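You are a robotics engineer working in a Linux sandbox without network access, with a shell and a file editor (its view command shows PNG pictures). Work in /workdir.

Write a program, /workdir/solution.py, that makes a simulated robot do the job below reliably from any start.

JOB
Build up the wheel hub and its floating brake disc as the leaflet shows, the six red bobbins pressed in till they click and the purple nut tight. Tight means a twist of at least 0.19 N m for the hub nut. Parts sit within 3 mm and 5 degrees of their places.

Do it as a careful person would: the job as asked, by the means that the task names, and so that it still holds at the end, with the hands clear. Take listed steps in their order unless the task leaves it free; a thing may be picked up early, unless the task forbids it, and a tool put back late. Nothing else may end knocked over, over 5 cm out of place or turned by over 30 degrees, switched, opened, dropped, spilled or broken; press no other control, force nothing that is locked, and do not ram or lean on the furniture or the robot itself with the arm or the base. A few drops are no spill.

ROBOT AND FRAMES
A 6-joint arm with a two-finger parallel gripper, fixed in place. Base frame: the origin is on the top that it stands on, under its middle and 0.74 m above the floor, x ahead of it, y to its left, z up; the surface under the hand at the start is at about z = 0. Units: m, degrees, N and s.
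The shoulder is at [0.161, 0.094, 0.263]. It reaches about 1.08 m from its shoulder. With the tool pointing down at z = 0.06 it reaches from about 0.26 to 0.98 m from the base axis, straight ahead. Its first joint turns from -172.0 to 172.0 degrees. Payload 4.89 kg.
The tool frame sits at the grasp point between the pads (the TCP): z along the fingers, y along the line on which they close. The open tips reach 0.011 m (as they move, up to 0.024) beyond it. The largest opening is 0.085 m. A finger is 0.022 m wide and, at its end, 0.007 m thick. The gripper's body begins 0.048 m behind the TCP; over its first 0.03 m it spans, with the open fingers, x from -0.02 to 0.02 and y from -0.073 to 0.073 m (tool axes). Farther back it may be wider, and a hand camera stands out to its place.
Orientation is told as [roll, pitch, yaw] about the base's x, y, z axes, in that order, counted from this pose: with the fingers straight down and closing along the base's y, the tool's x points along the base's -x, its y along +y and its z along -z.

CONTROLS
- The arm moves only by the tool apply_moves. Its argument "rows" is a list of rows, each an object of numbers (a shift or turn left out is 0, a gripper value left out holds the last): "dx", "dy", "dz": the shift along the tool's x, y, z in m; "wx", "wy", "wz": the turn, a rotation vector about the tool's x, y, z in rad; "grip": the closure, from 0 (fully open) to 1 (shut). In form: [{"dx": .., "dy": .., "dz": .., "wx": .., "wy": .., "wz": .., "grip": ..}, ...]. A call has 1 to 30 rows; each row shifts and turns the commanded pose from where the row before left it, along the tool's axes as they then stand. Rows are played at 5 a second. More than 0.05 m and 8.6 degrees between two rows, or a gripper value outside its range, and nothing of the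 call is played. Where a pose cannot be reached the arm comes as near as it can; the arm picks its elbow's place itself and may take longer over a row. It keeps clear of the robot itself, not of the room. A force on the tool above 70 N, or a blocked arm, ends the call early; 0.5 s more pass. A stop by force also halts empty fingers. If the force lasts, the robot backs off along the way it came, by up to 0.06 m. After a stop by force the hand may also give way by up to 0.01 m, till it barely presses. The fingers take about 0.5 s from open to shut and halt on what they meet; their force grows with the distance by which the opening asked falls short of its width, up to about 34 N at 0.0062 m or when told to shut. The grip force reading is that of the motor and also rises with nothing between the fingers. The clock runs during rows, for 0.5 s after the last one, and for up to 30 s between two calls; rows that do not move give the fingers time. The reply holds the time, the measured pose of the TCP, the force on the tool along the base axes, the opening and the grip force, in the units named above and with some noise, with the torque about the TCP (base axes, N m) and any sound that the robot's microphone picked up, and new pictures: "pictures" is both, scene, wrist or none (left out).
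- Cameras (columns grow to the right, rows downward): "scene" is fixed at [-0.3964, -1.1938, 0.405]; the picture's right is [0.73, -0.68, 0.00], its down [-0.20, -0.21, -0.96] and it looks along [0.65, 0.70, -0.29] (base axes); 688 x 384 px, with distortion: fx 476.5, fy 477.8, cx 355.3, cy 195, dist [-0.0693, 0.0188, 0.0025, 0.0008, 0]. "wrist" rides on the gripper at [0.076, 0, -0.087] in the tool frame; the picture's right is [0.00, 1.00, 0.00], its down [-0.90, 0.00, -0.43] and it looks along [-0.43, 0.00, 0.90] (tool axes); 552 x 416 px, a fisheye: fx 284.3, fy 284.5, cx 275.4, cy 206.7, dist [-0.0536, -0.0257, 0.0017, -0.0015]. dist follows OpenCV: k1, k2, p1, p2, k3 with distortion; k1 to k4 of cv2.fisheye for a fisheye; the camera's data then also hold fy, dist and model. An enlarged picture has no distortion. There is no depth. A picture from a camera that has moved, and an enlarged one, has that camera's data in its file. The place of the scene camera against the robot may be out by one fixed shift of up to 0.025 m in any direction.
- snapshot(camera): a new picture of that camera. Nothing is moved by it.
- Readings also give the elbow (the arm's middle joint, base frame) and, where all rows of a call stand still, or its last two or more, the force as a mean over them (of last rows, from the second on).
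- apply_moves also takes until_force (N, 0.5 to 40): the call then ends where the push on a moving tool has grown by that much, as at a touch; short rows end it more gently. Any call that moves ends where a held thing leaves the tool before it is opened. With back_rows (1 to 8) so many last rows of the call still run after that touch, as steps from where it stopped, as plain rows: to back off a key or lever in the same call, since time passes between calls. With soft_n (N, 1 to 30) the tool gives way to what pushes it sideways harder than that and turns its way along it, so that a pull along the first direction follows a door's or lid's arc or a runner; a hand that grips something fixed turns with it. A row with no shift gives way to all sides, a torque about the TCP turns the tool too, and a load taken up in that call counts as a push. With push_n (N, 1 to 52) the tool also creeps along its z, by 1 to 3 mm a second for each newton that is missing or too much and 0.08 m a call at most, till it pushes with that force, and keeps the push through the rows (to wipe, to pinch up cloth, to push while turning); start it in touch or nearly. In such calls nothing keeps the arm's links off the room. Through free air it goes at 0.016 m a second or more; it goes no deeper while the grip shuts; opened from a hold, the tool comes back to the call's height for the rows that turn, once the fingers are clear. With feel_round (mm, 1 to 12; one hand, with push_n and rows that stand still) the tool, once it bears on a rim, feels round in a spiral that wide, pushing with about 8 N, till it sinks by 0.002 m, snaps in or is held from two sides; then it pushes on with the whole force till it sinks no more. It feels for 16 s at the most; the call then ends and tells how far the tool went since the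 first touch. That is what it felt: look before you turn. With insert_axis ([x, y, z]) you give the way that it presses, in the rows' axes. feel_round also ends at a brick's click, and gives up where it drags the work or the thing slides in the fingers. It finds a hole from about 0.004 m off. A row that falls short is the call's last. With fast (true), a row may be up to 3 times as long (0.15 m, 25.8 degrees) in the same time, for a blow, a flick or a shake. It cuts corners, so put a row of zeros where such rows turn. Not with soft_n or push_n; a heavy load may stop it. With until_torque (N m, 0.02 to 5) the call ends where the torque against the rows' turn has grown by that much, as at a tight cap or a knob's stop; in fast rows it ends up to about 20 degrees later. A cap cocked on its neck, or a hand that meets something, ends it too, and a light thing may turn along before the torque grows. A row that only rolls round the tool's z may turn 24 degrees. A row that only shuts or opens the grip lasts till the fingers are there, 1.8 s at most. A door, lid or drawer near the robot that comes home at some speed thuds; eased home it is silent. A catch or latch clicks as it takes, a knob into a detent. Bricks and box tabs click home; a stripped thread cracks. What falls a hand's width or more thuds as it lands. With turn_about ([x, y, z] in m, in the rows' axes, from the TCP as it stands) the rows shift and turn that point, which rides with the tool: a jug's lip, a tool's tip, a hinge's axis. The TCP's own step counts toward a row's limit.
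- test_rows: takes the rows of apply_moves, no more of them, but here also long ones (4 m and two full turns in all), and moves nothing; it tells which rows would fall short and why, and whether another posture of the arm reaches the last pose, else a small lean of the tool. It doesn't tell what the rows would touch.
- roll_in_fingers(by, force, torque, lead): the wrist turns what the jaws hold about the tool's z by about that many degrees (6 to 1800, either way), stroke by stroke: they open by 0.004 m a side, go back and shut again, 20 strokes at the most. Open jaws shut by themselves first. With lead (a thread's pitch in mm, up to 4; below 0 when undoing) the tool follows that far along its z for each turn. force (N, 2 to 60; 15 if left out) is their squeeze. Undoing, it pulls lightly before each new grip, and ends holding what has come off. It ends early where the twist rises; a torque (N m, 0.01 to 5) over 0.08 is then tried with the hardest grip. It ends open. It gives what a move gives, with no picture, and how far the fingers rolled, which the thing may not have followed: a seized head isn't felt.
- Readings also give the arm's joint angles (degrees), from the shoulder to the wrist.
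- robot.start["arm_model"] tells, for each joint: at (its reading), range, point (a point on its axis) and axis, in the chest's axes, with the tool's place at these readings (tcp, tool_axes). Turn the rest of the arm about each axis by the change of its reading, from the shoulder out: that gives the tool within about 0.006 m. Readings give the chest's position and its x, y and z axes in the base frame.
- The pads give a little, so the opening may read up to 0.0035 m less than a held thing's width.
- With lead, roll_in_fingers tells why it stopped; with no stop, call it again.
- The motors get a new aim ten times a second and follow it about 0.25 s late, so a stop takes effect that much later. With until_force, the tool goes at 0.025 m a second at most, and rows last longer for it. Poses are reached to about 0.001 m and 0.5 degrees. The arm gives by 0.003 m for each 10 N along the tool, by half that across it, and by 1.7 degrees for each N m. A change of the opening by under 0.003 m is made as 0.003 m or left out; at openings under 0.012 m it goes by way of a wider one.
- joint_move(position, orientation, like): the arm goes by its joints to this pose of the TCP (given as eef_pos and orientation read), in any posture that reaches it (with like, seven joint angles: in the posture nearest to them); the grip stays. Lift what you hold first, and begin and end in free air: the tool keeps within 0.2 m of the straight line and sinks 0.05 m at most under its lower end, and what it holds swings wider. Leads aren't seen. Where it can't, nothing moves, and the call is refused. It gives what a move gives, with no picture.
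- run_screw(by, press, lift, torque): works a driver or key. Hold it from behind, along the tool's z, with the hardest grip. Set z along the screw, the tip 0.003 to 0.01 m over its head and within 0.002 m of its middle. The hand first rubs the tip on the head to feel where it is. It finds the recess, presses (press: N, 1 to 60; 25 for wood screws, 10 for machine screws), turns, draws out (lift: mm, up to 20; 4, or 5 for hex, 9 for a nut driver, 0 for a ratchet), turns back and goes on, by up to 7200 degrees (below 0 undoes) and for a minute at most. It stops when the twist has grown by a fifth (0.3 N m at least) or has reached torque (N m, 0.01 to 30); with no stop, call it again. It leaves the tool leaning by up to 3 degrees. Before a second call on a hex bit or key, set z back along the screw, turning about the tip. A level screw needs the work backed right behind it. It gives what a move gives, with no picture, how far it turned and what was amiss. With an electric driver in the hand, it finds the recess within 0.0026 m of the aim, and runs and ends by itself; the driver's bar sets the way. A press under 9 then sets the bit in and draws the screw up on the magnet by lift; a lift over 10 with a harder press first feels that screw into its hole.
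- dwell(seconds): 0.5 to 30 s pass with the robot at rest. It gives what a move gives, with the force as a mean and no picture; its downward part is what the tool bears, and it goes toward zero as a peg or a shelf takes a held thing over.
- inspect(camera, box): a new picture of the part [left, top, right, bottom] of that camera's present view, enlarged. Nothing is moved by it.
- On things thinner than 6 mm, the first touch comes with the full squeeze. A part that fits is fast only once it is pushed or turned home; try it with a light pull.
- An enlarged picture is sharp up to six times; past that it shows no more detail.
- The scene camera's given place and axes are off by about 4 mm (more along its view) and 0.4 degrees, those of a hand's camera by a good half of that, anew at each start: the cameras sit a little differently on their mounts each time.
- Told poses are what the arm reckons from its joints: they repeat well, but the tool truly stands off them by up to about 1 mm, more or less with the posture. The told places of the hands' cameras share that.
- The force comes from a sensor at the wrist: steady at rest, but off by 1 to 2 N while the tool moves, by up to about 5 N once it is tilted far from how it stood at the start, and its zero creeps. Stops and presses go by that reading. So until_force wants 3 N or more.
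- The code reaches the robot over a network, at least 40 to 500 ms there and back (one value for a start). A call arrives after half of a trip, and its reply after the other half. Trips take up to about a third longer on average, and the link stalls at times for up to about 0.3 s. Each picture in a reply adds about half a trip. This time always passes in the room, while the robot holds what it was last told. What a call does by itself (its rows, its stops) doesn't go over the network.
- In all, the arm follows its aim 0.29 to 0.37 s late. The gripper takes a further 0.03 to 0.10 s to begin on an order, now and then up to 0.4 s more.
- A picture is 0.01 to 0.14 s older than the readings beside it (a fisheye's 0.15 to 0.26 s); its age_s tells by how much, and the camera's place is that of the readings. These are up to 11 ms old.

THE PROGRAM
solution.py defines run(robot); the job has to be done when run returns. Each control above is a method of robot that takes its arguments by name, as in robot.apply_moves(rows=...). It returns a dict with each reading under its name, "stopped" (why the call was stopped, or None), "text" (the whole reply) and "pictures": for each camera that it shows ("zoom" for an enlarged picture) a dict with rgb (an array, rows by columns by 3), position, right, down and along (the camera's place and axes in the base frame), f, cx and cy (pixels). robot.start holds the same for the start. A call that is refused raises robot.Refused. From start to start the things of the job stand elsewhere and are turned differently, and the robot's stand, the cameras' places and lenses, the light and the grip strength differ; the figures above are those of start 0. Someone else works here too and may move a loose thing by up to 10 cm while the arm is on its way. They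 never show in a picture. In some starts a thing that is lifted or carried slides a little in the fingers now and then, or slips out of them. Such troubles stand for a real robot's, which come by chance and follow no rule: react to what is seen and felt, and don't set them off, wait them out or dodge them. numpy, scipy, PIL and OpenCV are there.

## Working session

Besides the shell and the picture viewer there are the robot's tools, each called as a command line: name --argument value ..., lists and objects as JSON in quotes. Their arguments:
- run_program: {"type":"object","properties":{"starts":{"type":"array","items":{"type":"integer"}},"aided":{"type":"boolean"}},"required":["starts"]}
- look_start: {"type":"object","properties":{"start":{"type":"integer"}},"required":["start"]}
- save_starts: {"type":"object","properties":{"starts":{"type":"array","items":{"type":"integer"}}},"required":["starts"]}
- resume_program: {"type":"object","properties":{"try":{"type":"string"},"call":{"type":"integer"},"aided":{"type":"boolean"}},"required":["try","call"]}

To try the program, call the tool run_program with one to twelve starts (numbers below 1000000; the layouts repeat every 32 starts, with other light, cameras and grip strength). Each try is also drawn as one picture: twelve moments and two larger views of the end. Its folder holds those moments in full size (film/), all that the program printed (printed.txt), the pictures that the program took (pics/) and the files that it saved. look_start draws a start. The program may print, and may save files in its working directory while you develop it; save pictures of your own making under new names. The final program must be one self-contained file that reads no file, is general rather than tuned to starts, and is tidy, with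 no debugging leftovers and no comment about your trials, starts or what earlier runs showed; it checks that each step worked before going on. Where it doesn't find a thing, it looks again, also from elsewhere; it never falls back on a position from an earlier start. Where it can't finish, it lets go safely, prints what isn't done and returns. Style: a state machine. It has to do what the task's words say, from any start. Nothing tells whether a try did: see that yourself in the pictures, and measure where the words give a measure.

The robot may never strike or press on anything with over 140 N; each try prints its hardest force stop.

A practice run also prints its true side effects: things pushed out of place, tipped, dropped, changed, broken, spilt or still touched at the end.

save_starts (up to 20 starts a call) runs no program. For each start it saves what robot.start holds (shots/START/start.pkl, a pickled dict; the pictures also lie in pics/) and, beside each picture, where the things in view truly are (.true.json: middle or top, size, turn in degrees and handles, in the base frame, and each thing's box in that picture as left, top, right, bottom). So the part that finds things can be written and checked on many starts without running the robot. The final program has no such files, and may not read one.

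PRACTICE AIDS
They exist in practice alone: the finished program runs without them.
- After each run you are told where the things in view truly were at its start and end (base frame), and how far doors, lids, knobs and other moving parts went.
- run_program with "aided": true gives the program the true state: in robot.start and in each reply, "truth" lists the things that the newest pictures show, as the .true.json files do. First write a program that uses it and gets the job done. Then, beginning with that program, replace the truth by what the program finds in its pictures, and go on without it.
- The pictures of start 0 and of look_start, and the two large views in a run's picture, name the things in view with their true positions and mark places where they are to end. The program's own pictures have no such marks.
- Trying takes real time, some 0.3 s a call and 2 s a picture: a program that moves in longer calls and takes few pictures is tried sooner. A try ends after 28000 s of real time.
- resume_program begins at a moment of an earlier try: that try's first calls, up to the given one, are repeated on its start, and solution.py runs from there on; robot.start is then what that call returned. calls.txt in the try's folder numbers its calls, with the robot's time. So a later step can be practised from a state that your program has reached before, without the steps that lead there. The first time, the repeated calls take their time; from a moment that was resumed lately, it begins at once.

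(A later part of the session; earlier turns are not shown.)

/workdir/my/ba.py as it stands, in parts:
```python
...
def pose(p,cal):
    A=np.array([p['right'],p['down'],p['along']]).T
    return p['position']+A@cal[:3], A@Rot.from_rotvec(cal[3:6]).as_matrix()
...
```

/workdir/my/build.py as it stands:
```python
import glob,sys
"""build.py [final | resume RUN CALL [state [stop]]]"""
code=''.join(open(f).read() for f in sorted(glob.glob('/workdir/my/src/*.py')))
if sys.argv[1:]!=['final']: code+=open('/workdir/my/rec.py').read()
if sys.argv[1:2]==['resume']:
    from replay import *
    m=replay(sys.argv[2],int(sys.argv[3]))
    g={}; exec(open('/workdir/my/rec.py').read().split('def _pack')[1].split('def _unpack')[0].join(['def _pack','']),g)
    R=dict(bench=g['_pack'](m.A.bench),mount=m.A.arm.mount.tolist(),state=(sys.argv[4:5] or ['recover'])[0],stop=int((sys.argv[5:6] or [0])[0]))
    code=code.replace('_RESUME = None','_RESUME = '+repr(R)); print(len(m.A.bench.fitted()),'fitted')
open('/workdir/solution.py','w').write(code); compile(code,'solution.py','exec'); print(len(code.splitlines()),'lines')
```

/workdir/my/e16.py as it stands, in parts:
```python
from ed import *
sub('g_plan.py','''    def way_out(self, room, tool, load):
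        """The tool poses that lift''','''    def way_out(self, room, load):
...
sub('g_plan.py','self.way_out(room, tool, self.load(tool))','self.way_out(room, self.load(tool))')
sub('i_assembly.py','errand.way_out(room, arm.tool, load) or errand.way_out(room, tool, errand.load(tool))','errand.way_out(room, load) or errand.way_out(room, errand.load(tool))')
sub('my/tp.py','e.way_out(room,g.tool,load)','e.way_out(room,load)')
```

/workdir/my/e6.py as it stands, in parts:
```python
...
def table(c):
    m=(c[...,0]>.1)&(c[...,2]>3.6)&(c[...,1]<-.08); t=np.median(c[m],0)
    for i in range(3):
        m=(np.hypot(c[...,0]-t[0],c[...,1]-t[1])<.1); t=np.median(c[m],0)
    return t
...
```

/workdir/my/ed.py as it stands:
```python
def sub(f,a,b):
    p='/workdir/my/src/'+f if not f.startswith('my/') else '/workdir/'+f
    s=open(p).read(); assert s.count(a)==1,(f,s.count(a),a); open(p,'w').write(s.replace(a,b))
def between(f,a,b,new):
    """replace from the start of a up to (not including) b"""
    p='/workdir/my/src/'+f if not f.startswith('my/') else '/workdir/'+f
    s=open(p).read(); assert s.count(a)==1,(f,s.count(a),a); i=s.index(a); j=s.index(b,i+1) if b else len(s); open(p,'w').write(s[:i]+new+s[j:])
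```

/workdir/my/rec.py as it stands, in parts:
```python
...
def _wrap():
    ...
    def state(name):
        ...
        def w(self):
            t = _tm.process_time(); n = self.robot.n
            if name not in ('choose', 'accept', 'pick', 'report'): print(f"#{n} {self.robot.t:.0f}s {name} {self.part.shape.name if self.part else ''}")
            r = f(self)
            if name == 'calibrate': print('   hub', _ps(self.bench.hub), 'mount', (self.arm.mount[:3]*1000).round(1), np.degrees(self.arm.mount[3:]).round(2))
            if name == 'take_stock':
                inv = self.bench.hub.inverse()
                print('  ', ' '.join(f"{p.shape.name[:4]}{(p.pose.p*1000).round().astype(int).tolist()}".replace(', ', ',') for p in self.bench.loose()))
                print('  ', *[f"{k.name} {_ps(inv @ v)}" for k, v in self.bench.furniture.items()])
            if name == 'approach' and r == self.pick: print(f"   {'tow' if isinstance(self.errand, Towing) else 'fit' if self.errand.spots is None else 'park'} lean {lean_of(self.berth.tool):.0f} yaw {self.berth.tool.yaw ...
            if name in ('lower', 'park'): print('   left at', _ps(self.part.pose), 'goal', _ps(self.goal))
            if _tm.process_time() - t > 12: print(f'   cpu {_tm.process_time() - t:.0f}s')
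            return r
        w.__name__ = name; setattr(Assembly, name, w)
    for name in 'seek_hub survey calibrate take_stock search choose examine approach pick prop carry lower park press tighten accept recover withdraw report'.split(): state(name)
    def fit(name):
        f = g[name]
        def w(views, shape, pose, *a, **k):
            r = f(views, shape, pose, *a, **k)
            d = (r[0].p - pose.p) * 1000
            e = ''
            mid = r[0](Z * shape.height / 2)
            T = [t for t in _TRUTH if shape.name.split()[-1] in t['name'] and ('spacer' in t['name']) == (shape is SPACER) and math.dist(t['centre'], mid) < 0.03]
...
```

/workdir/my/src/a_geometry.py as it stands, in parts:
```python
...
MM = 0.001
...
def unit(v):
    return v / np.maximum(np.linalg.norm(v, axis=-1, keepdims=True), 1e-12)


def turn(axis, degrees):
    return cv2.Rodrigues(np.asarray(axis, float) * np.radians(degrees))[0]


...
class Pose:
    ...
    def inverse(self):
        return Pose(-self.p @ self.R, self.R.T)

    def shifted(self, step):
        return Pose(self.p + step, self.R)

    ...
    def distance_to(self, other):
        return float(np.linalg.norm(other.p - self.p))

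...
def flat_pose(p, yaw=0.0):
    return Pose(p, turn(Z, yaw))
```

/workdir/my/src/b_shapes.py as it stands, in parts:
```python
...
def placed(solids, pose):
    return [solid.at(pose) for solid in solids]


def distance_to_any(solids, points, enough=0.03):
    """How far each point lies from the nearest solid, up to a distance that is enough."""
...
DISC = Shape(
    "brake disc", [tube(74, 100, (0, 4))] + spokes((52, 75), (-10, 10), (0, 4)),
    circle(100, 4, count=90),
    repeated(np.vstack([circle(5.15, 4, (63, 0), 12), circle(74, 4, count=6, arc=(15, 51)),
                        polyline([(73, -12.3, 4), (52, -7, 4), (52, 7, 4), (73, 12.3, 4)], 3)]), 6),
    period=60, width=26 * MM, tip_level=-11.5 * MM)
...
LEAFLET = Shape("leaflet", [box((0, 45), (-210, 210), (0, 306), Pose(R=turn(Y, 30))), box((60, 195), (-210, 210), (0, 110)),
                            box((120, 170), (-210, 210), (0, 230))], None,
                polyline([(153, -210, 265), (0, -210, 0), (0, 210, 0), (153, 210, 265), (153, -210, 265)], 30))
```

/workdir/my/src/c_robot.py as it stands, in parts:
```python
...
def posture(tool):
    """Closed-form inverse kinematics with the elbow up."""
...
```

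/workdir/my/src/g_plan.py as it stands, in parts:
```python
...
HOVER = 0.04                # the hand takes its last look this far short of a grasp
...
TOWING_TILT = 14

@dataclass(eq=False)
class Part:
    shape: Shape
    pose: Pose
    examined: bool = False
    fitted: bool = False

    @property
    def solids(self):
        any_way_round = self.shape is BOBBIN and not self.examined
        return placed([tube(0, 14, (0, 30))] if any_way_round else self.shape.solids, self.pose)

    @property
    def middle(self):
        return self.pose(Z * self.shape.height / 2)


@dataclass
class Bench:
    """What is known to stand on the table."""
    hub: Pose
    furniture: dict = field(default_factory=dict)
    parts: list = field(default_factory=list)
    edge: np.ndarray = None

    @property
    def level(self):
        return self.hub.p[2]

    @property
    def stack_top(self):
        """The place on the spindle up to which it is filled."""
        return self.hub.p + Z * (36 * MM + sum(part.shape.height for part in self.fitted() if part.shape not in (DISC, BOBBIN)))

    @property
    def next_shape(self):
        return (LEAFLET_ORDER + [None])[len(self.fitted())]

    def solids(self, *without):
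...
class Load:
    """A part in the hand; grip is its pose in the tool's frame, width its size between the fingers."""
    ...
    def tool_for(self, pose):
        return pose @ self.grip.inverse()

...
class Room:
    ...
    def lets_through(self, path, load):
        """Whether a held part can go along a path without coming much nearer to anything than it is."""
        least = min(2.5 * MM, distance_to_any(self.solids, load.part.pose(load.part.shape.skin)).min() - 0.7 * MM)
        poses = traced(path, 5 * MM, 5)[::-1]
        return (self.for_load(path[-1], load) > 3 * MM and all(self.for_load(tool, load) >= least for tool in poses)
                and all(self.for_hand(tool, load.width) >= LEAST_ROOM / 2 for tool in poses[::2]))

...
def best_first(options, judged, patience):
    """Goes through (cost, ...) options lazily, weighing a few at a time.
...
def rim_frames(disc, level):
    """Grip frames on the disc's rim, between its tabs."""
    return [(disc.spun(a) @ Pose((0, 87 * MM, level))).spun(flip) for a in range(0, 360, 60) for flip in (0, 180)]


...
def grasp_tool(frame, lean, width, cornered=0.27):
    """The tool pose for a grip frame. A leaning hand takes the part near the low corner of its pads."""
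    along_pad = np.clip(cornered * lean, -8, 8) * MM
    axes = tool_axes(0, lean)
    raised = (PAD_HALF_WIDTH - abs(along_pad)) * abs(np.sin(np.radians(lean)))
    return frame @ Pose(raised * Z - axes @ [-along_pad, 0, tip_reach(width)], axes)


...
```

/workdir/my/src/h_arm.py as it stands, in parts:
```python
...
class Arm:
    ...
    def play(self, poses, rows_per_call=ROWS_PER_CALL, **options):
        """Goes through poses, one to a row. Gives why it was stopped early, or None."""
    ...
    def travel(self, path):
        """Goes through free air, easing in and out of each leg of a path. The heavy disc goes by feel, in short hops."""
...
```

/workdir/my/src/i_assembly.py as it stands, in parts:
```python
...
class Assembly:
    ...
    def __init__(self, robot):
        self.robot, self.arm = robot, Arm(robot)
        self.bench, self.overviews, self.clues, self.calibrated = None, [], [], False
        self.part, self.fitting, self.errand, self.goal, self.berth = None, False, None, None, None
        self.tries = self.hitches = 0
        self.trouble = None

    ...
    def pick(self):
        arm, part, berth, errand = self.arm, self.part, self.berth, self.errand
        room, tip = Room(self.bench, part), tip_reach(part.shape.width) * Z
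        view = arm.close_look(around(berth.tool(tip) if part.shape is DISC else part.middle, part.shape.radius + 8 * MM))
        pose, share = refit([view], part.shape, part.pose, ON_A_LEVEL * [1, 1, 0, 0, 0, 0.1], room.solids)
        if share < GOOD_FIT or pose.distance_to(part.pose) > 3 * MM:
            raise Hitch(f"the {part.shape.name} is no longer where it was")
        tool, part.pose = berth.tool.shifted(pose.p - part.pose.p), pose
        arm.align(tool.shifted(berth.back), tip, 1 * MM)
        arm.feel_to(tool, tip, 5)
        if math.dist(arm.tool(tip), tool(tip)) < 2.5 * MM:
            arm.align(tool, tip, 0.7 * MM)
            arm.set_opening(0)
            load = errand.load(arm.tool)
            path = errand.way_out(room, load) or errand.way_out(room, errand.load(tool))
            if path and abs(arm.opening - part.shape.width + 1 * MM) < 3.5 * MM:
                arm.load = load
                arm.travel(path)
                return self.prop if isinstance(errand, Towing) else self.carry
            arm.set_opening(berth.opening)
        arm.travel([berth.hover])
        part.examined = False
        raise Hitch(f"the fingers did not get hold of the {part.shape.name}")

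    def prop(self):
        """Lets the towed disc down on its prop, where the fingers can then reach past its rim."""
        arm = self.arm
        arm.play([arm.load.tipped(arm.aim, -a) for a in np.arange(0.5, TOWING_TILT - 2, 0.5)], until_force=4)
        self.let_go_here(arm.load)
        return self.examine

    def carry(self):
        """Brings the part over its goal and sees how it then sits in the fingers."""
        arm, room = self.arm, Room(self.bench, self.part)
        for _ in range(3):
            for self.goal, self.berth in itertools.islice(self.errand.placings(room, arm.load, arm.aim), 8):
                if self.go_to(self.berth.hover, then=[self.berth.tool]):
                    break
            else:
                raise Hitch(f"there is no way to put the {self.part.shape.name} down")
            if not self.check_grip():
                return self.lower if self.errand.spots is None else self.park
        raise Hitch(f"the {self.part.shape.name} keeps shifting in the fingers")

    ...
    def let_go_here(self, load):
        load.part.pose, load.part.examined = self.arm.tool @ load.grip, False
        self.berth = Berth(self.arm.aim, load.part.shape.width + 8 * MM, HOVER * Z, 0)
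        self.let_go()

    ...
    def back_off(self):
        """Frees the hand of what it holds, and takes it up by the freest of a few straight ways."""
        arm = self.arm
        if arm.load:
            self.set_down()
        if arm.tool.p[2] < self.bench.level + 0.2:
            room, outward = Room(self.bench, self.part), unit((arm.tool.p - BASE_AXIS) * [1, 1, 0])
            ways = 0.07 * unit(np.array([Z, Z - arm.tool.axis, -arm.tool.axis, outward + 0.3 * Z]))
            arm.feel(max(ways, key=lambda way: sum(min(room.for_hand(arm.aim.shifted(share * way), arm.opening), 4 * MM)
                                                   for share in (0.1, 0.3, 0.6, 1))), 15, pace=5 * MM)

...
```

```bash
cd /workdir/my; cat > e17.py <<'EOF'
from ed import *
between('g_plan.py','@dataclass\nclass Towing:',None,'''@dataclass
class Towing:
    """A disc that lies too flat for a firm grasp. Held by the very fingertips, it is slid up to a prop and tipped onto it."""
    part: Part

    def load(self, tool):
        return Load(self.part, tool.inverse() @ self.part.pose, DISC.width)

    def way_out(self, room, load):
        """The tool poses that bring the raised side over the disc rest or the bobbin board, or None."""
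        props = [solid for shape, pose in room.bench.furniture.items() if shape is not LEAFLET for solid in placed(shape.solids, pose)]
        tool = load.tool_for(self.part.pose)
        outward = unit((tool.p - self.part.pose.p) * [1, 1, 0])
        rim = (load.tipped(tool, 3) @ load.grip)(DISC.skin)
        rim, raised = rim[(rim - self.part.pose.p) @ outward > 0.04], load.tipped(tool, TOWING_TILT)
        for tipped, a in itertools.product((0.025, 0.035, 0.06, 0.3), (0, -20, 20, -40, 40, -60, 60)):
            way = turn(Z, a) @ outward
            far = next((far for far in np.arange(0.01, 0.34, 0.005) if distance_to_any(props, rim + far * way).min() < -6 * MM), None)
            if far:
                level = max(0, far - tipped) * way
                path = [tool.shifted(level), raised.shifted(level), raised.shifted(far * way)]
                if room.lets_through([tool] + path, load):
                    return path
        return None

    def grasps(self, room, here):
        """The berths, best first, from which the disc can be brought onto a prop."""
        def judged(cost, tool):
            berth = room.berth(tool, DISC.width, [HOVER * Z])
            path = berth and self.way_out(room, self.load(tool))
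            return path and (cost + berth.cost + 100 * tool.distance_to(path[0]) + 900 * path[1].distance_to(path[2]), berth)

        disc, here_yaw = self.part.pose, posture(here).yaw
        tools = [grasp_tool(frame, 0, DISC.width) for frame in rim_frames(disc, 1.1 * MM + max(0, room.level - disc.p[2]))]
        return best_first([(20 * posture(tool).strain + 0.02 * abs(posture(tool).yaw - here_yaw), tool) for tool in tools], judged, 12)


''')
sub('i_assembly.py','''                arm.load = load
                arm.travel(path)
                return self.prop if isinstance(errand, Towing) else self.carry
''','''                arm.load, self.way_out = load, path
                return self.tow if isinstance(errand, Towing) else self.lift
''')
between('i_assembly.py','    def prop(self):','    def carry(self):','''    def lift(self):
        self.arm.travel(self.way_out)
        return self.carry

    def tow(self):
        """Brings the disc onto a prop, where the fingers can reach past its rim. If they lose it, it only settles on the table."""
        arm, load = self.arm, self.arm.load
        try:
            arm.travel(self.way_out)
            arm.play([load.tipped(arm.aim, -a) for a in np.arange(0.5, TOWING_TILT - 2, 0.5)], until_force=4)
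        except Hitch as hitch:
            print(f"Towing ended early: {hitch}")
        self.let_go_here(load)
        self.part.pose = flat_pose([*self.part.pose.p[:2], self.bench.level], self.part.pose.yaw)
        return self.examine

''')
sub('i_assembly.py','''self.part, self.fitting, self.errand, self.goal, self.berth = None, False, None, None, None
''','''self.part, self.fitting, self.errand = None, False, None
        self.berth, self.way_out, self.goal, self.grip_views = None, None, None, []
''')
sub('my/rec.py',"approach pick prop carry","approach pick lift tow carry")
sub('my/rec.py',"('choose', 'accept', 'pick', 'report')","('choose', 'accept', 'pick', 'lift', 'report')")
EOF
python3 e17.py; cd ..; python3 my/build.py resume 026_start12 172 recover 2
```

```text
1 fitted
1991 linesEnd('end')
```

```bash
cd /workdir/my; cat > e18.py <<'EOF'
from ed import *
sub('i_assembly.py','''        self.let_go_here(load)
        self.part.pose = flat_pose([*self.part.pose.p[:2], self.bench.level], self.part.pose.yaw)
        return self.examine
''','''        if arm.load:
            self.let_go_here(load)
        else:
            self.back_off()
        return self.examine
''')
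EOF
python3 e18.py; cd ..; python3 my/build.py resume 026_start12 172 recover 2
```

```text
1 fitted
1993 linesEnd('end')
```

resume_program --try "026_start12" --call 172 --aided true

```text
start 12: the program ran to its end; ended at 562 s after 121 calls; force stops 0; side effects: none; picture: runs/034_start12/film.png
truly, at the start (base frame, m): disc carrier middle [0.265, -0.687, 0.01], turned -57.0 degrees; floating brake disc middle [0.238, -0.167, 0.024], turned -110.0 degrees; toothed ring middle [0.004, -0.538, 0.005], turned 82.0 degrees; wheel bearing middle [0.437, -0.914, 0.005], turned -80.0 degrees; bearing spacer middle [0.274, -0.84, 0.008], turned -175.0 degrees; wheel bearing middle [0.118, -0.743, 0.005], turned -171.0 degrees; disc bobbin middle [0.194, -0.389, 0.01], turned -141.0 degrees; disc bobbin middle [0.19, -0.563, 0.01], turned 96.0 degrees; disc bobbin middle [0.188, -0.511, 0.01], turned 128.0 degrees; disc bobbin middle [0.396, -0.544, 0.01], turned -81.0 degrees; disc bobbin middle [0.045, -0.606, 0.01], turned -175.0 degrees; disc bobbin middle [0.208, -0.351, 0.01], turned 1.0 degrees; hub nut middle [0.087, -0.886, 0.006], turned 43.0 degrees; bobbin board middle [0.13, -0.46, 0.009], turned -90.0 degrees
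truly, at the end (base frame, m): disc carrier middle [0.28, -0.46, 0.046], turned -90.0 degrees; floating brake disc middle [0.28, -0.459, 0.043], turned -90.0 degrees; toothed ring middle [0.004, -0.538, 0.005], turned 82.0 degrees; wheel bearing middle [0.437, -0.914, 0.005], turned -80.0 degrees; bearing spacer middle [0.274, -0.84, 0.008], turned -175.0 degrees; wheel bearing middle [0.118, -0.743, 0.005], turned -171.0 degrees; disc bobbin middle [0.36, -0.3, 0.01], turned -140.0 degrees; disc bobbin middle [0.19, -0.563, 0.01], turned 96.0 degrees; disc bobbin middle [0.139, -0.66, 0.01], turned 127.0 degrees; disc bobbin middle [0.396, -0.544, 0.01], turned -81.0 degrees; disc bobbin middle [0.045, -0.606, 0.01], turned -175.0 degrees; disc bobbin middle [0.418, -0.376, 0.009], turned 97.0 degrees; hub nut middle [0.087, -0.886, 0.006], turned 43.0 degrees; bobbin board middle [0.13, -0.46, 0.009], turned -90.0 degrees; leaflet middle [0.525, -0.491, 0.133], turned -90.0 degrees; disc rest middle [0.238, -0.168, 0.011], turned -118.0 degrees
Towing ended early: the brake disc slipped out of the finger | Towing ended early: the brake disc slipped out of the finger | Not finished: None. Not fitted: bobbin, bobbin, bobbin, bobb
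```

```bash
cd /workdir; cut -c1-190 runs/034_start12/dev.txt
```

```text
#0 0s recover 
#1 354s survey 
#22 381s take_stock 
   bobb[43,-607,0] bobb[189,-565,0] bobb[395,-545,0] bobb[419,-201,0] bobb[137,-659,0] bobb[359,-301,0] toot[4,-537,0] bear[436,-914,0] bear[117,-743,0] spac[273,-840,0] nut[86,-885,0]
   leaflet (147.4,-30.2,0.0)y-0.2t0.0 bobbin board (-149.2,1.1,0.0)y0.1t0.0 disc rest (-41.5,293.5,0.0)y61.9t0.0
#22 381s search 
   rec brak (459.8,-43.5,-0.5)y10.0t0.1 d=[-3.1,7.5,-22.1] a=0.1 s=1.00 err=[-1.2,-1.5,-0.5]
#30 408s examine brake disc
   rec brak (459.8,-43.5,-0.9)y10.0t0.2 d=[0.1,-0.0,-0.3] a=0.2 s=1.00 err=[-1.2,-1.5,-0.9]
#36 417s approach brake disc
   tow lean 0 yaw -170 open 40 cost 0
   ref brak (460.2,-43.4,-0.9)y10.0t0.0 d=[0.4,0.1,0.0] a=0.0 s=0.95 err=[-0.8,-1.4,-0.9]
#43 429s tow brake disc
      #45 p=[0.4325, -0.1596, 0.0471] F=[-0.2, -0.6, 0.3] M=[0.08, -0.03, 0.0] stopped in row 3: the held thing left the tool; the commanded pose is 
Towing ended early: the brake disc slipped out of the fingers
#47 439s examine brake disc
   rec brak (417.5,-82.1,-0.6)y10.4t0.2 d=[0.4,-4.8,-0.6] a=0.2 s=1.00 err=[-0.5,-1.1,-0.6]
#54 448s approach brake disc
   rec bobb (419.7,-201.6,-0.3)y-0.0t0.1 d=[0.8,-0.6,0.1] a=0.1 s=0.92 err=[-0.4,-0.5,-0.3]
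#60 457s approach brake disc
   tow lean 0 yaw -170 open 35 cost 17
   ref brak (417.9,-82.1,-0.6)y10.5t0.0 d=[0.5,-0.1,0.0] a=0.0 s=0.91 err=[-0.1,-1.1,-0.6]
#66 468s tow brake disc
      #69 p=[0.4282, -0.1819, 0.0675] F=[0.7, -0.8, 0.3] M=[0.1, 0.11, -0.01] stopped in row 3: the held thing left the tool; the commanded pose is 
Towing ended early: the brake disc slipped out of the fingers
#71 479s examine brake disc
   rec brak (417.9,-109.3,10.7)y11.2t6.8 d=[4.1,-4.4,10.7] a=6.8 s=1.00 err=[-0.9,-1.1,-0.4]
#78 488s approach brake disc
   fit lean 7 yaw -169 open 40 cost 16
   ref brak (418.3,-109.1,10.6)y11.2t6.8 d=[0.4,0.2,-0.1] a=0.0 s=0.81 err=[-0.5,-0.9,-0.4]
#87 506s carry brake disc
   ref brak (280.0,-463.2,119.8)y-269.3t0.6 d=[0.3,-1.1,0.4] a=0.6 s=0.90 err=[-1.0,-0.2,-0.2]
#98 529s lower brake disc
   ref brak (278.2,-459.6,51.5)y-269.7t0.2 d=[-0.1,0.1,-0.1] a=0.0 s=0.95 err=[-1.8,-0.6,-0.5]
   sight [0.08 0.88 0.  ]
      #108 p=[0.3661, -0.4591, 0.0582] F=[-0.3, -1.2, -3.8] M=[0.17, -0.46, -0.01] stopped in row 4: the force on the tool changed by as much as was aske
   left at (279.0,-459.4,40.8)y-270.0t0.2 goal (278.8,-461.0,40.6)y-269.9t0.0
#112 554s examine brake disc
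   rec brak (279.0,-460.0,40.4)y-269.9t0.1 d=[-0.0,-0.5,-0.4] a=0.1 s=0.97 err=[-1.0,-1.0,-0.6]
Not finished: None. Not fitted: bobbin, bobbin, bobbin, bobbin, bobbin, bobbin, toothed ring, bearing, spacer, bearing, nut.
```

```bash
cd /workdir; python3 my/build.py
```

```text
1993 lines
```

run_program --starts '[24,10,13,15,16,17,18]' --aided true

```text
start 24: the program ran to its end; ended at 1277 s after 650 calls; force stops 0; side effects: none; picture: runs/035_start24/film.png
truly, at the start (base frame, m): disc carrier middle [0.131, 0.665, 0.01], turned 52.0 degrees; floating brake disc middle [-0.136, 0.278, 0.024], turned 45.0 degrees; toothed ring middle [0.272, 0.595, 0.005], turned 58.0 degrees; wheel bearing middle [0.391, 0.868, 0.005], turned -97.0 degrees; bearing spacer middle [0.192, 0.552, 0.008], turned -64.0 degrees; wheel bearing middle [0.407, 0.663, 0.005], turned 41.0 degrees; disc bobbin middle [0.002, 0.371, 0.01], turned -67.0 degrees; disc bobbin middle [0.257, 0.614, 0.019], turned 8.0 degrees; disc bobbin middle [0.305, 0.395, 0.01], turned -154.0 degrees; disc bobbin middle [-0.01, 0.442, 0.01], turned -117.0 degrees; disc bobbin middle [0.019, 0.234, 0.01], turned -114.0 degrees; disc bobbin middle [0.223, 0.359, 0.01], turned 110.0 degrees; hub nut middle [0.276, 0.795, 0.006], turned 57.0 degrees; bobbin board middle [0.163, 0.417, 0.009], turned 45.0 degrees
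truly, at the end (base frame, m): disc carrier middle [0.057, 0.523, 0.046], turned 46.0 degrees; floating brake disc middle [0.057, 0.523, 0.043], turned 106.0 degrees; toothed ring middle [0.057, 0.523, 0.06], turned 67.0 degrees; wheel bearing middle [0.056, 0.524, 0.094], turned -97.0 degrees; bearing spacer middle [0.056, 0.524, 0.082], turned -62.0 degrees; wheel bearing middle [0.057, 0.524, 0.069], turned 42.0 degrees; disc bobbin middle [0.012, 0.478, 0.045], turned -66.0 degrees; disc bobbin middle [0.101, 0.568, 0.045], turned 7.0 degrees; disc bobbin middle [0.073, 0.463, 0.045], turned -137.0 degrees; disc bobbin middle [-0.004, 0.539, 0.045], turned -116.0 degrees; disc bobbin middle [0.04, 0.584, 0.045], turned 152.0 degrees; disc bobbin middle [0.118, 0.508, 0.045], turned 110.0 degrees; hub nut middle [0.057, 0.523, 0.106], turned 64.0 degrees; leaflet middle [-0.126, 0.706, 0.133], turned 45.0 degrees; bobbin board middle [0.163, 0.417, 0.009], turned 45.0 degrees; disc rest middle [-0.136, 0.278, 0.011], turned 37.0 degrees
examine: the bobbin is not where it was seen | The hub is built up: all six bobbins have clicked and the nu

start 10: the program ran to its end; ended at 1323 s after 571 calls; force stops 0; side effects: none; picture: runs/035_start10/film.png
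truly, at the start (base frame, m): disc carrier middle [0.668, -0.182, 0.01], turned 118.0 degrees; floating brake disc middle [0.32, 0.049, 0.024], turned -50.0 degrees; toothed ring middle [0.626, -0.352, 0.005], turned -157.0 degrees; wheel bearing middle [0.511, -0.463, 0.005], turned 102.0 degrees; bearing spacer middle [0.85, -0.18, 0.008], turned -140.0 degrees; wheel bearing middle [0.795, -0.352, 0.005], turned 40.0 degrees; disc bobbin middle [0.315, -0.218, 0.01], turned 106.0 degrees; disc bobbin middle [0.364, -0.352, 0.01], turned 158.0 degrees; disc bobbin middle [0.726, -0.308, 0.01], turned -27.0 degrees; disc bobbin middle [0.563, -0.261, 0.01], turned 87.0 degrees; disc bobbin middle [0.488, -0.38, 0.01], turned -157.0 degrees; disc bobbin middle [0.61, -0.475, 0.01], turned 38.0 degrees; hub nut middle [0.953, -0.358, 0.006], turned 169.0 degrees; bobbin board middle [0.417, -0.233, 0.009], turned -45.0 degrees; leaflet middle [0.706, 0.055, 0.133], turned -45.0 degrees; disc rest middle [0.32, 0.049, 0.011], turned -58.0 degrees
truly, at the end (base frame, m): disc carrier middle [0.523, -0.127, 0.046], turned 75.0 degrees; floating brake disc middle [0.524, -0.128, 0.043], turned 15.0 degrees; toothed ring middle [0.523, -0.128, 0.06], turned -164.0 degrees; wheel bearing middle [0.523, -0.128, 0.069], turned 105.0 degrees; bearing spacer middle [0.523, -0.128, 0.082], turned -142.0 degrees; wheel bearing middle [0.523, -0.128, 0.094], turned 39.0 degrees; disc bobbin middle [0.462, -0.144, 0.045], turned 105.0 degrees; disc bobbin middle [0.479, -0.083, 0.045], turned 158.0 degrees; disc bobbin middle [0.584, -0.111, 0.045], turned -27.0 degrees; disc bobbin middle [0.507, -0.188, 0.045], turned 86.0 degrees; disc bobbin middle [0.568, -0.172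, 0.045], turned -157.0 degrees; disc bobbin middle [0.54, -0.067, 0.045], turned 83.0 degrees; hub nut middle [0.523, -0.127, 0.106], turned -174.0 degrees; bobbin board middle [0.417, -0.233, 0.009], turned -45.0 degrees; disc rest middle [0.321, 0.05, 0.011], turned -58.0 degrees; leaflet middle [0.706, 0.055, 0.133], turned -45.0 degrees
lift: the bearing slipped out of the fingers | The hub is built up: all six bobbins have clicked and the nu

start 13: the program ran to its end; ended at 1521 s after 743 calls; force stops 0; side effects: none; picture: runs/035_start13/film.png
truly, at the start (base frame, m): disc carrier middle [0.368, -0.713, 0.01], turned -89.0 degrees; floating brake disc middle [0.321, -0.167, 0.024], turned -81.0 degrees; toothed ring middle [0.142, -0.693, 0.005], turned 57.0 degrees; wheel bearing middle [0.142, -0.845, 0.005], turned -178.0 degrees; bearing spacer middle [0.378, -0.892, 0.008], turned 175.0 degrees; wheel bearing middle [0.25, -0.923, 0.005], turned -77.0 degrees; disc bobbin middle [0.107, -0.376, 0.01], turned 97.0 degrees; disc bobbin middle [0.131, -0.567, 0.01], turned -119.0 degrees; disc bobbin middle [0.246, -0.683, 0.01], turned 155.0 degrees; disc bobbin middle [0.439, -0.532, 0.01], turned -104.0 degrees; disc bobbin middle [0.393, -0.576, 0.01], turned 168.0 degrees; disc bobbin middle [0.235, -0.568, 0.01], turned -164.0 degrees; hub nut middle [0.492, -0.883, 0.006], turned -42.0 degrees; bobbin board middle [0.18, -0.46, 0.009], turned -90.0 degrees
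truly, at the end (base frame, m): disc carrier middle [0.33, -0.46, 0.046], turned -90.0 degrees; floating brake disc middle [0.33, -0.46, 0.043], turned -150.0 degrees; toothed ring middle [0.33, -0.46, 0.06], turned 52.0 degrees; wheel bearing middle [0.33, -0.46, 0.069], turned -178.0 degrees; bearing spacer middle [0.33, -0.46, 0.082], turned -112.0 degrees; wheel bearing middle [0.33, -0.46, 0.094], turned -65.0 degrees; disc bobbin middle [0.276, -0.428, 0.045], turned 99.0 degrees; disc bobbin middle [0.385, -0.429, 0.045], turned -133.0 degrees; disc bobbin middle [0.384, -0.492, 0.045], turned 155.0 degrees; disc bobbin middle [0.33, -0.397, 0.045], turned -105.0 degrees; disc bobbin middle [0.33, -0.523, 0.045], turned 161.0 degrees; disc bobbin middle [0.275, -0.491, 0.045], turned -165.0 degrees; hub nut middle [0.33, -0.46, 0.106], turned -41.0 degrees; leaflet middle [0.584, -0.471, 0.133], turned -91.0 degrees; bobbin board middle [0.18, -0.46, 0.009], turned -90.0 degrees; disc rest middle [0.321, -0.167, 0.011], turned -89.0 degrees
carry: the carrier slipped out of the fingers | pick: the bobbin is no longer where it was | carry: the bearing slipped out of the fingers | The hub is built up: all six bobbins have clicked and the nu

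start 15: the program ran to its end; ended at 1584 s after 668 calls; force stops 0; side effects: none; picture: runs/035_start15/film.png
truly, at the start (base frame, m): disc carrier middle [0.322, -0.553, 0.01], turned 143.0 degrees; floating brake disc middle [0.256, -0.141, 0.024], turned -90.0 degrees; toothed ring middle [0.438, -0.403, 0.005], turned 105.0 degrees; wheel bearing middle [0.49, -0.853, 0.005], turned 106.0 degrees; bearing spacer middle [0.288, -0.875, 0.008], turned 166.0 degrees; wheel bearing middle [0.323, -0.735, 0.005], turned -8.0 degrees; disc bobbin middle [0.32, -0.301, 0.01], turned 59.0 degrees; disc bobbin middle [0.04, -0.387, 0.01], turned -130.0 degrees; disc bobbin middle [0.437, -0.33, 0.01], turned 103.0 degrees; disc bobbin middle [0.263, -0.34, 0.018], turned 160.0 degrees; disc bobbin middle [0.33, -0.674, 0.01], turned 155.0 degrees; disc bobbin middle [0.252, -0.677, 0.01], turned 11.0 degrees; hub nut middle [0.04, -0.681, 0.006], turned -60.0 degrees; leaflet middle [0.589, -0.41, 0.133], turned -90.0 degrees; disc rest middle [0.256, -0.141, 0.011], turned -98.0 degrees
truly, at the end (base frame, m): disc carrier middle [0.33, -0.41, 0.046], turned 150.0 degrees; floating brake disc middle [0.33, -0.41, 0.043], turned -150.0 degrees; toothed ring middle [0.33, -0.41, 0.06], turned 106.0 degrees; wheel bearing middle [0.33, -0.41, 0.094], turned 106.0 degrees; bearing spacer middle [0.33, -0.41, 0.082], turned -166.0 degrees; wheel bearing middle [0.33, -0.41, 0.069], turned -8.0 degrees; disc bobbin middle [0.33, -0.347, 0.045], turned 89.0 degrees; disc bobbin middle [0.276, -0.379, 0.045], turned -100.0 degrees; disc bobbin middle [0.385, -0.442, 0.045], turned 110.0 degrees; disc bobbin middle [0.385, -0.379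, 0.045], turned 160.0 degrees; disc bobbin middle [0.33, -0.473, 0.045], turned 156.0 degrees; disc bobbin middle [0.276, -0.442, 0.045], turned 12.0 degrees; hub nut middle [0.33, -0.41, 0.106], turned -63.0 degrees; bobbin board middle [0.18, -0.41, 0.009], turned -90.0 degrees; disc rest middle [0.256, -0.141, 0.011], turned -98.0 degrees
carry: the spacer slipped out of the fingers | The hub is built up: all six bobbins have clicked and the nu

start 16: the program ran to its end; ended at 1356 s after 621 calls; force stops 0; side effects: none; picture: runs/035_start16/film.png
truly, at the start (base frame, m): disc carrier middle [0.346, -0.607, 0.01], turned -74.0 degrees; floating brake disc middle [0.293, -0.129, 0.024], turned -103.0 degrees; toothed ring middle [0.143, -0.553, 0.005], turned -70.0 degrees; wheel bearing middle [0.011, -0.638, 0.005], turned -9.0 degrees; bearing spacer middle [0.259, -0.465, 0.008], turned 89.0 degrees; wheel bearing middle [0.111, -0.718, 0.005], turned -95.0 degrees; disc bobbin middle [0.372, -0.297, 0.01], turned 1.0 degrees; disc bobbin middle [0.19, -0.678, 0.01], turned -138.0 degrees; disc bobbin middle [0.179, -0.359, 0.01], turned 154.0 degrees; disc bobbin middle [0.402, -0.453, 0.01], turned 64.0 degrees; disc bobbin middle [0.079, -0.536, 0.01], turned 127.0 degrees; disc bobbin middle [0.228, -0.567, 0.01], turned 98.0 degrees; hub nut middle [0.574, -0.751, 0.006], turned -36.0 degrees; leaflet middle [0.539, -0.36, 0.133], turned -90.0 degrees; disc rest middle [0.293, -0.129, 0.011], turned -111.0 degrees
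truly, at the end (base frame, m): disc carrier middle [0.28, -0.36, 0.046], turned -89.0 degrees; floating brake disc middle [0.28, -0.361, 0.043], turned -90.0 degrees; toothed ring middle [0.28, -0.36, 0.06], turned -74.0 degrees; wheel bearing middle [0.28, -0.36, 0.069], turned 36.0 degrees; bearing spacer middle [0.28, -0.36, 0.082], turned 89.0 degrees; wheel bearing middle [0.28, -0.36, 0.094], turned -92.0 degrees; disc bobbin middle [0.28, -0.297, 0.045], turned 1.0 degrees; disc bobbin middle [0.334, -0.328, 0.045], turned -138.0 degrees; disc bobbin middle [0.225, -0.329, 0.045], turned 155.0 degrees; disc bobbin middle [0.335, -0.391, 0.045], turned 65.0 degrees; disc bobbin middle [0.226, -0.392, 0.045], turned 142.0 degrees; disc bobbin middle [0.281, -0.423, 0.045], turned 97.0 degrees; hub nut middle [0.28, -0.36, 0.106], turned -29.0 degrees; leaflet middle [0.539, -0.36, 0.133], turned -90.0 degrees; bobbin board middle [0.13, -0.36, 0.009], turned -90.0 degrees; disc rest middle [0.294, -0.129, 0.011], turned -111.0 degrees
The hub is built up: all six bobbins have clicked and the nu

start 17: the program ran to its end; ended at 2 s after 1 calls; force stops 0; side effects: none; picture: runs/035_start17/film.png
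truly, at the start (base frame, m): disc carrier middle [0.379, -0.799, 0.01], turned 160.0 degrees; floating brake disc middle [0.264, -0.118, 0.024], turned -67.0 degrees; toothed ring middle [0.409, -0.652, 0.005], turned -8.0 degrees; wheel bearing middle [0.083, -0.686, 0.005], turned 167.0 degrees; bearing spacer middle [0.084, -0.474, 0.008], turned -95.0 degrees; wheel bearing middle [0.157, -0.595, 0.005], turned -102.0 degrees; disc bobbin middle [0.27, -0.392, 0.018], turned 132.0 degrees; disc bobbin middle [0.358, -0.579, 0.01], turned 28.0 degrees; disc bobbin middle [0.289, -0.549, 0.01], turned -50.0 degrees; disc bobbin middle [0.031, -0.621, 0.01], turned 28.0 degrees; disc bobbin middle [0.252, -0.621, 0.01], turned 122.0 degrees; disc bobbin middle [0.27, -0.502, 0.01], turned -103.0 degrees; hub nut middle [0.562, -0.678, 0.006], turned -11.0 degrees
truly, at the end (base frame, m): disc carrier middle [0.379, -0.799, 0.01], turned 160.0 degrees; floating brake disc middle [0.264, -0.118, 0.024], turned -67.0 degrees; toothed ring middle [0.409, -0.652, 0.005], turned -8.0 degrees; wheel bearing middle [0.083, -0.686, 0.005], turned 167.0 degrees; bearing spacer middle [0.084, -0.474, 0.008], turned -95.0 degrees; wheel bearing middle [0.157, -0.595, 0.005], turned -102.0 degrees; disc bobbin middle [0.27, -0.392, 0.018], turned 132.0 degrees; disc bobbin middle [0.358, -0.579, 0.01], turned 28.0 degrees; disc bobbin middle [0.289, -0.549, 0.01], turned -50.0 degrees; disc bobbin middle [0.031, -0.621, 0.01], turned 28.0 degrees; disc bobbin middle [0.252, -0.621, 0.01], turned 122.0 degrees; disc bobbin middle [0.27, -0.502, 0.01], turned -103.0 degrees; hub nut middle [0.562, -0.678, 0.006], turned -11.0 degrees
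seek_hub: the arm did not get through (it fell short) | Not finished: the arm did not get through (it fell short). N

start 18: the program ran to its end; ended at 1459 s after 659 calls; force stops 0; side effects: none; picture: runs/035_start18/film.png
truly, at the start (base frame, m): disc carrier middle [0.323, -0.607, 0.01], turned -88.0 degrees; floating brake disc middle [0.314, -0.166, 0.024], turned -99.0 degrees; toothed ring middle [0.011, -0.411, 0.005], turned 114.0 degrees; wheel bearing middle [0.082, -0.703, 0.005], turned 118.0 degrees; bearing spacer middle [0.412, -0.867, 0.008], turned -140.0 degrees; wheel bearing middle [0.182, -0.73, 0.005], turned -150.0 degrees; disc bobbin middle [0.392, -0.411, 0.01], turned 53.0 degrees; disc bobbin middle [0.222, -0.626, 0.01], turned -101.0 degrees; disc bobbin middle [0.313, -0.355, 0.018], turned 157.0 degrees; disc bobbin middle [0.221, -0.524, 0.01], turned 124.0 degrees; disc bobbin middle [0.16, -0.572, 0.01], turned -76.0 degrees; disc bobbin middle [0.098, -0.241, 0.01], turned 134.0 degrees; hub nut middle [0.502, -0.71, 0.006], turned -68.0 degrees; leaflet middle [0.539, -0.41, 0.133], turned -90.0 degrees; disc rest middle [0.314, -0.166, 0.011], turned -107.0 degrees; bobbin board middle [0.13, -0.41, 0.009], turned -90.0 degrees
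truly, at the end (base frame, m): disc carrier middle [0.28, -0.41, 0.046], turned -90.0 degrees; floating brake disc middle [0.28, -0.41, 0.043], turned -90.0 degrees; toothed ring middle [0.28, -0.41, 0.06], turned 109.0 degrees; wheel bearing middle [0.28, -0.41, 0.094], turned 118.0 degrees; bearing spacer middle [0.28, -0.41, 0.082], turned -137.0 degrees; wheel bearing middle [0.28, -0.41, 0.069], turned -150.0 degrees; disc bobbin middle [0.335, -0.379, 0.045], turned 38.0 degrees; disc bobbin middle [0.226, -0.442, 0.045], turned -102.0 degrees; disc bobbin middle [0.28, -0.347, 0.045], turned 155.0 degrees; disc bobbin middle [0.226, -0.379, 0.045], turned 124.0 degrees; disc bobbin middle [0.28, -0.473, 0.045], turned -76.0 degrees; disc bobbin middle [0.335, -0.442, 0.045], turned 118.0 degrees; hub nut middle [0.28, -0.41, 0.106], turned -60.0 degrees; leaflet middle [0.539, -0.41, 0.133], turned -90.0 degrees; bobbin board middle [0.13, -0.41, 0.009], turned -90.0 degrees; disc rest middle [0.314, -0.166, 0.011], turned -107.0 degrees
The hub is built up: all six bobbins have clicked and the nu
```

```bash
cd /workdir; cat runs/035_start17/dev.txt; python3 - <<'EOF'
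import sys; sys.path.insert(0,'my')
import pickle
L=pickle.load(open('runs/035_start17/log.pkl','rb'))
for a,k,r in L:
    print(a); print(r['text'][:1500])
    if 'rows' in k:
        for x in k['rows']: print(x)
EOF
python3 my/health.py '035*'; grep -H Hitch runs/035*/dev.txt
```

```text
#0 0s seek_hub 
Hitch in seek_hub: the arm did not get through (it fell short)
#1 2s withdraw 
Not finished: the arm did not get through (it fell short). Not fitted: carrier, brake disc, bobbin, bobbin, bobbin, bobbin, bobbin, bobbin, toothed ring, bearing, spacer, bearing, nut.
start
time: 0.0
eef_pos: [-0.1189, -0.7669, 0.3034]
orientation: [0.0, 0.0, 0.0]
contact_force: [0.0, 0.0, 0.0]
moment: [0.0, 0.0, 0.0]
opening: 0.0852
grasp_force: 0.0
joint angles: [-112.9, 42.1, 0.0, 52.6, 94.8, 90.0, -112.9]
elbow: [-0.045, -0.2649, 0.5779]
chest position: [-0.0001, -0.0001, 0.2631]
chest axes: [[1.0, 0.0, 0.0], [0.0, 1.0, 0.0], [0.0, 0.0, 1.0]]
apply_moves
time: 1.8
eef_pos: [-0.0854, -0.7087, 0.318]
orientation: [-0.3, -0.1, -15.6]
contact_force: [0.2, 0.0, -0.7]
moment: [0.01, 0.0, 0.0]
opening: 0.0852
grasp_force: 0.0
joint angles: [-112.3, 31.7, 0.0, 67.9, 99.8, 89.9, -96.7]
elbow: [-0.018, -0.2091, 0.6249]
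out of reach, approached as far as the arm can: row 5 (row 5: the arm would meet the robot's body; short by 0.016 m and 4.0 degrees)
joints allow a turn about the tool's z of: [270.0, -70.0]
chest position: [-0.0001, -0.0001, 0.2631]
chest axes: [[1.0, 0.0, 0.0], [0.0, 1.0, 0.0], [0.0, 0.0, 1.0]]
{'dx': -0.0020426, 'dy': 0.0034953, 'dz': -0.0008603, 'wx': 0.0, 'wy': 0.0, 'wz': 0.0160984}
{'dx': -0.0056128, 'dy': 0.0099696, 'dz': -0.0024312, 'wx': 0.0, 'wy': 0.0, 'wz': 0.0454954}
{'dx': -0.0080078, 'dy': 0.0158718, 'dz': -0.0037776, 'wx': 0.0, 'wy': 0.0, 'wz': 0.0706928}
{'dx': -0.0089064, 'dy': 0.0212685, 'dz': -0.0048997, 'wx': 0.0, 'wy': 0.0, 'wz': 0.0916906}
{'dx': -0.0081896, 'dy': 0.0260242, 'dz': -0.0057974, 'wx': 0.0, 'wy': 0.0, 'wz': 0.1084889}
{'dx': -0.0059419, 'dy': 0.0298653, 'dz': -0.0064706, 'wx': 0.0, 'wy': 0.0, 'wz': 0.1210876}
{'dx': -0.0024498, 'dy': 0.0324705, 'dz': -0.0069194, 'wx': 0.0, 'wy': 0.0, 'wz': 0.1294868}
{'dx': 0.0018206, 'dy': 0.0335696, 'dz': -0.0071438, 'wx': 0.0, 'wy': 0.0, 'wz': 0.1336864}
{'dx': 0.0062788, 'dy': 0.0330274, 'dz': -0.0071438, 'wx': 0.0, 'wy': 0.0, 'wz': 0.1336864}
{'dx': 0.0102912, 'dy': 0.0308938, 'dz': -0.0069194, 'wx': 0.0, 'wy': 0.0, 'wz': 0.1294868}
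{'dx': 0.0132735, 'dy': 0.0274054, 'dz': -0.0064706, 'wx': 0.0, 'wy': 0.0, 'wz': 0.1210876}
{'dx': 0.0147713, 'dy': 0.0229376, 'dz': -0.0057974, 'wx': 0.0, 'wy': 0.0, 'wz': 0.1084889}
{'dx': 0.0145098, 'dy': 0.0179203, 'dz': -0.0048997, 'wx': 0.0, 'wy': 0.0, 'wz': 0.0916906}
{'dx': 0.012405, 'dy': 0.0127341, 'dz': -0.0037776, 'wx': 0.0, 'wy': 0.0, 'wz': 0.0706928}
{'dx': 0.0085423, 'dy': 0.0076108, 'dz': -0.0024312, 'wx': 0.0, 'wy': 0.0, 'wz': 0.0454954}
{'dx': 0.003142, 'dy': 0.0025528, 'dz': -0.0008603, 'wx': 0.0, 'wy': 0.0, 'wz': 0.0160984}
{'dx': -0.0, 'dy': 0.0, 'dz': 0.0, 'wx': 0.0, 'wy': 0.0, 'wz': 0.0}
{'dx': 0.0, 'dy': 0.0, 'dz': 0.0, 'wx': 0.0, 'wy': 0.0, 'wz': 0.0}
{'dx': 0.0, 'dy': 0.0, 'dz': 0.0, 'wx': 0.0, 'wy': 0.0, 'wz': 0.0}
035_start10 low13 park1 press6/6@32 roll-T surv2 srch0 F: fit:
035_start13 low13 park4 press6/6@32 roll-T surv4 srch0 F: fit: ref.bobb.00 rec.bobb.48
035_start15 low13 park5 press6/6@26 roll-T surv2 srch0 F: fit:
035_start16 low13 park3 press6/6@29 roll-T surv1 srch0 F: fit:
035_start17 low0 park0 press0/0@0 roll surv0 srch0 F: fit:
035_start18 low13 park5 press6/6@32 roll-T surv1 srch0 F: fit:
035_start24 low13 park4 press6/6@31 roll-T surv2 srch0 F: fit: rec.bobb.00 rec.bobb.00
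runs/035_start10/dev.txt:Hitch in lift: the bearing slipped out of the fingers
runs/035_start13/dev.txt:Hitch in carry: the carrier slipped out of the fingers
runs/035_start13/dev.txt:Hitch in pick: the bobbin is no longer where it was
runs/035_start13/dev.txt:Hitch in carry: the bearing slipped out of the fingers
runs/035_start15/dev.txt:Hitch in carry: the spacer slipped out of the fingers
runs/035_start17/dev.txt:Hitch in seek_hub: the arm did not get through (it fell short)
runs/035_start24/dev.txt:Hitch in examine: the bobbin is not where it was seen
```

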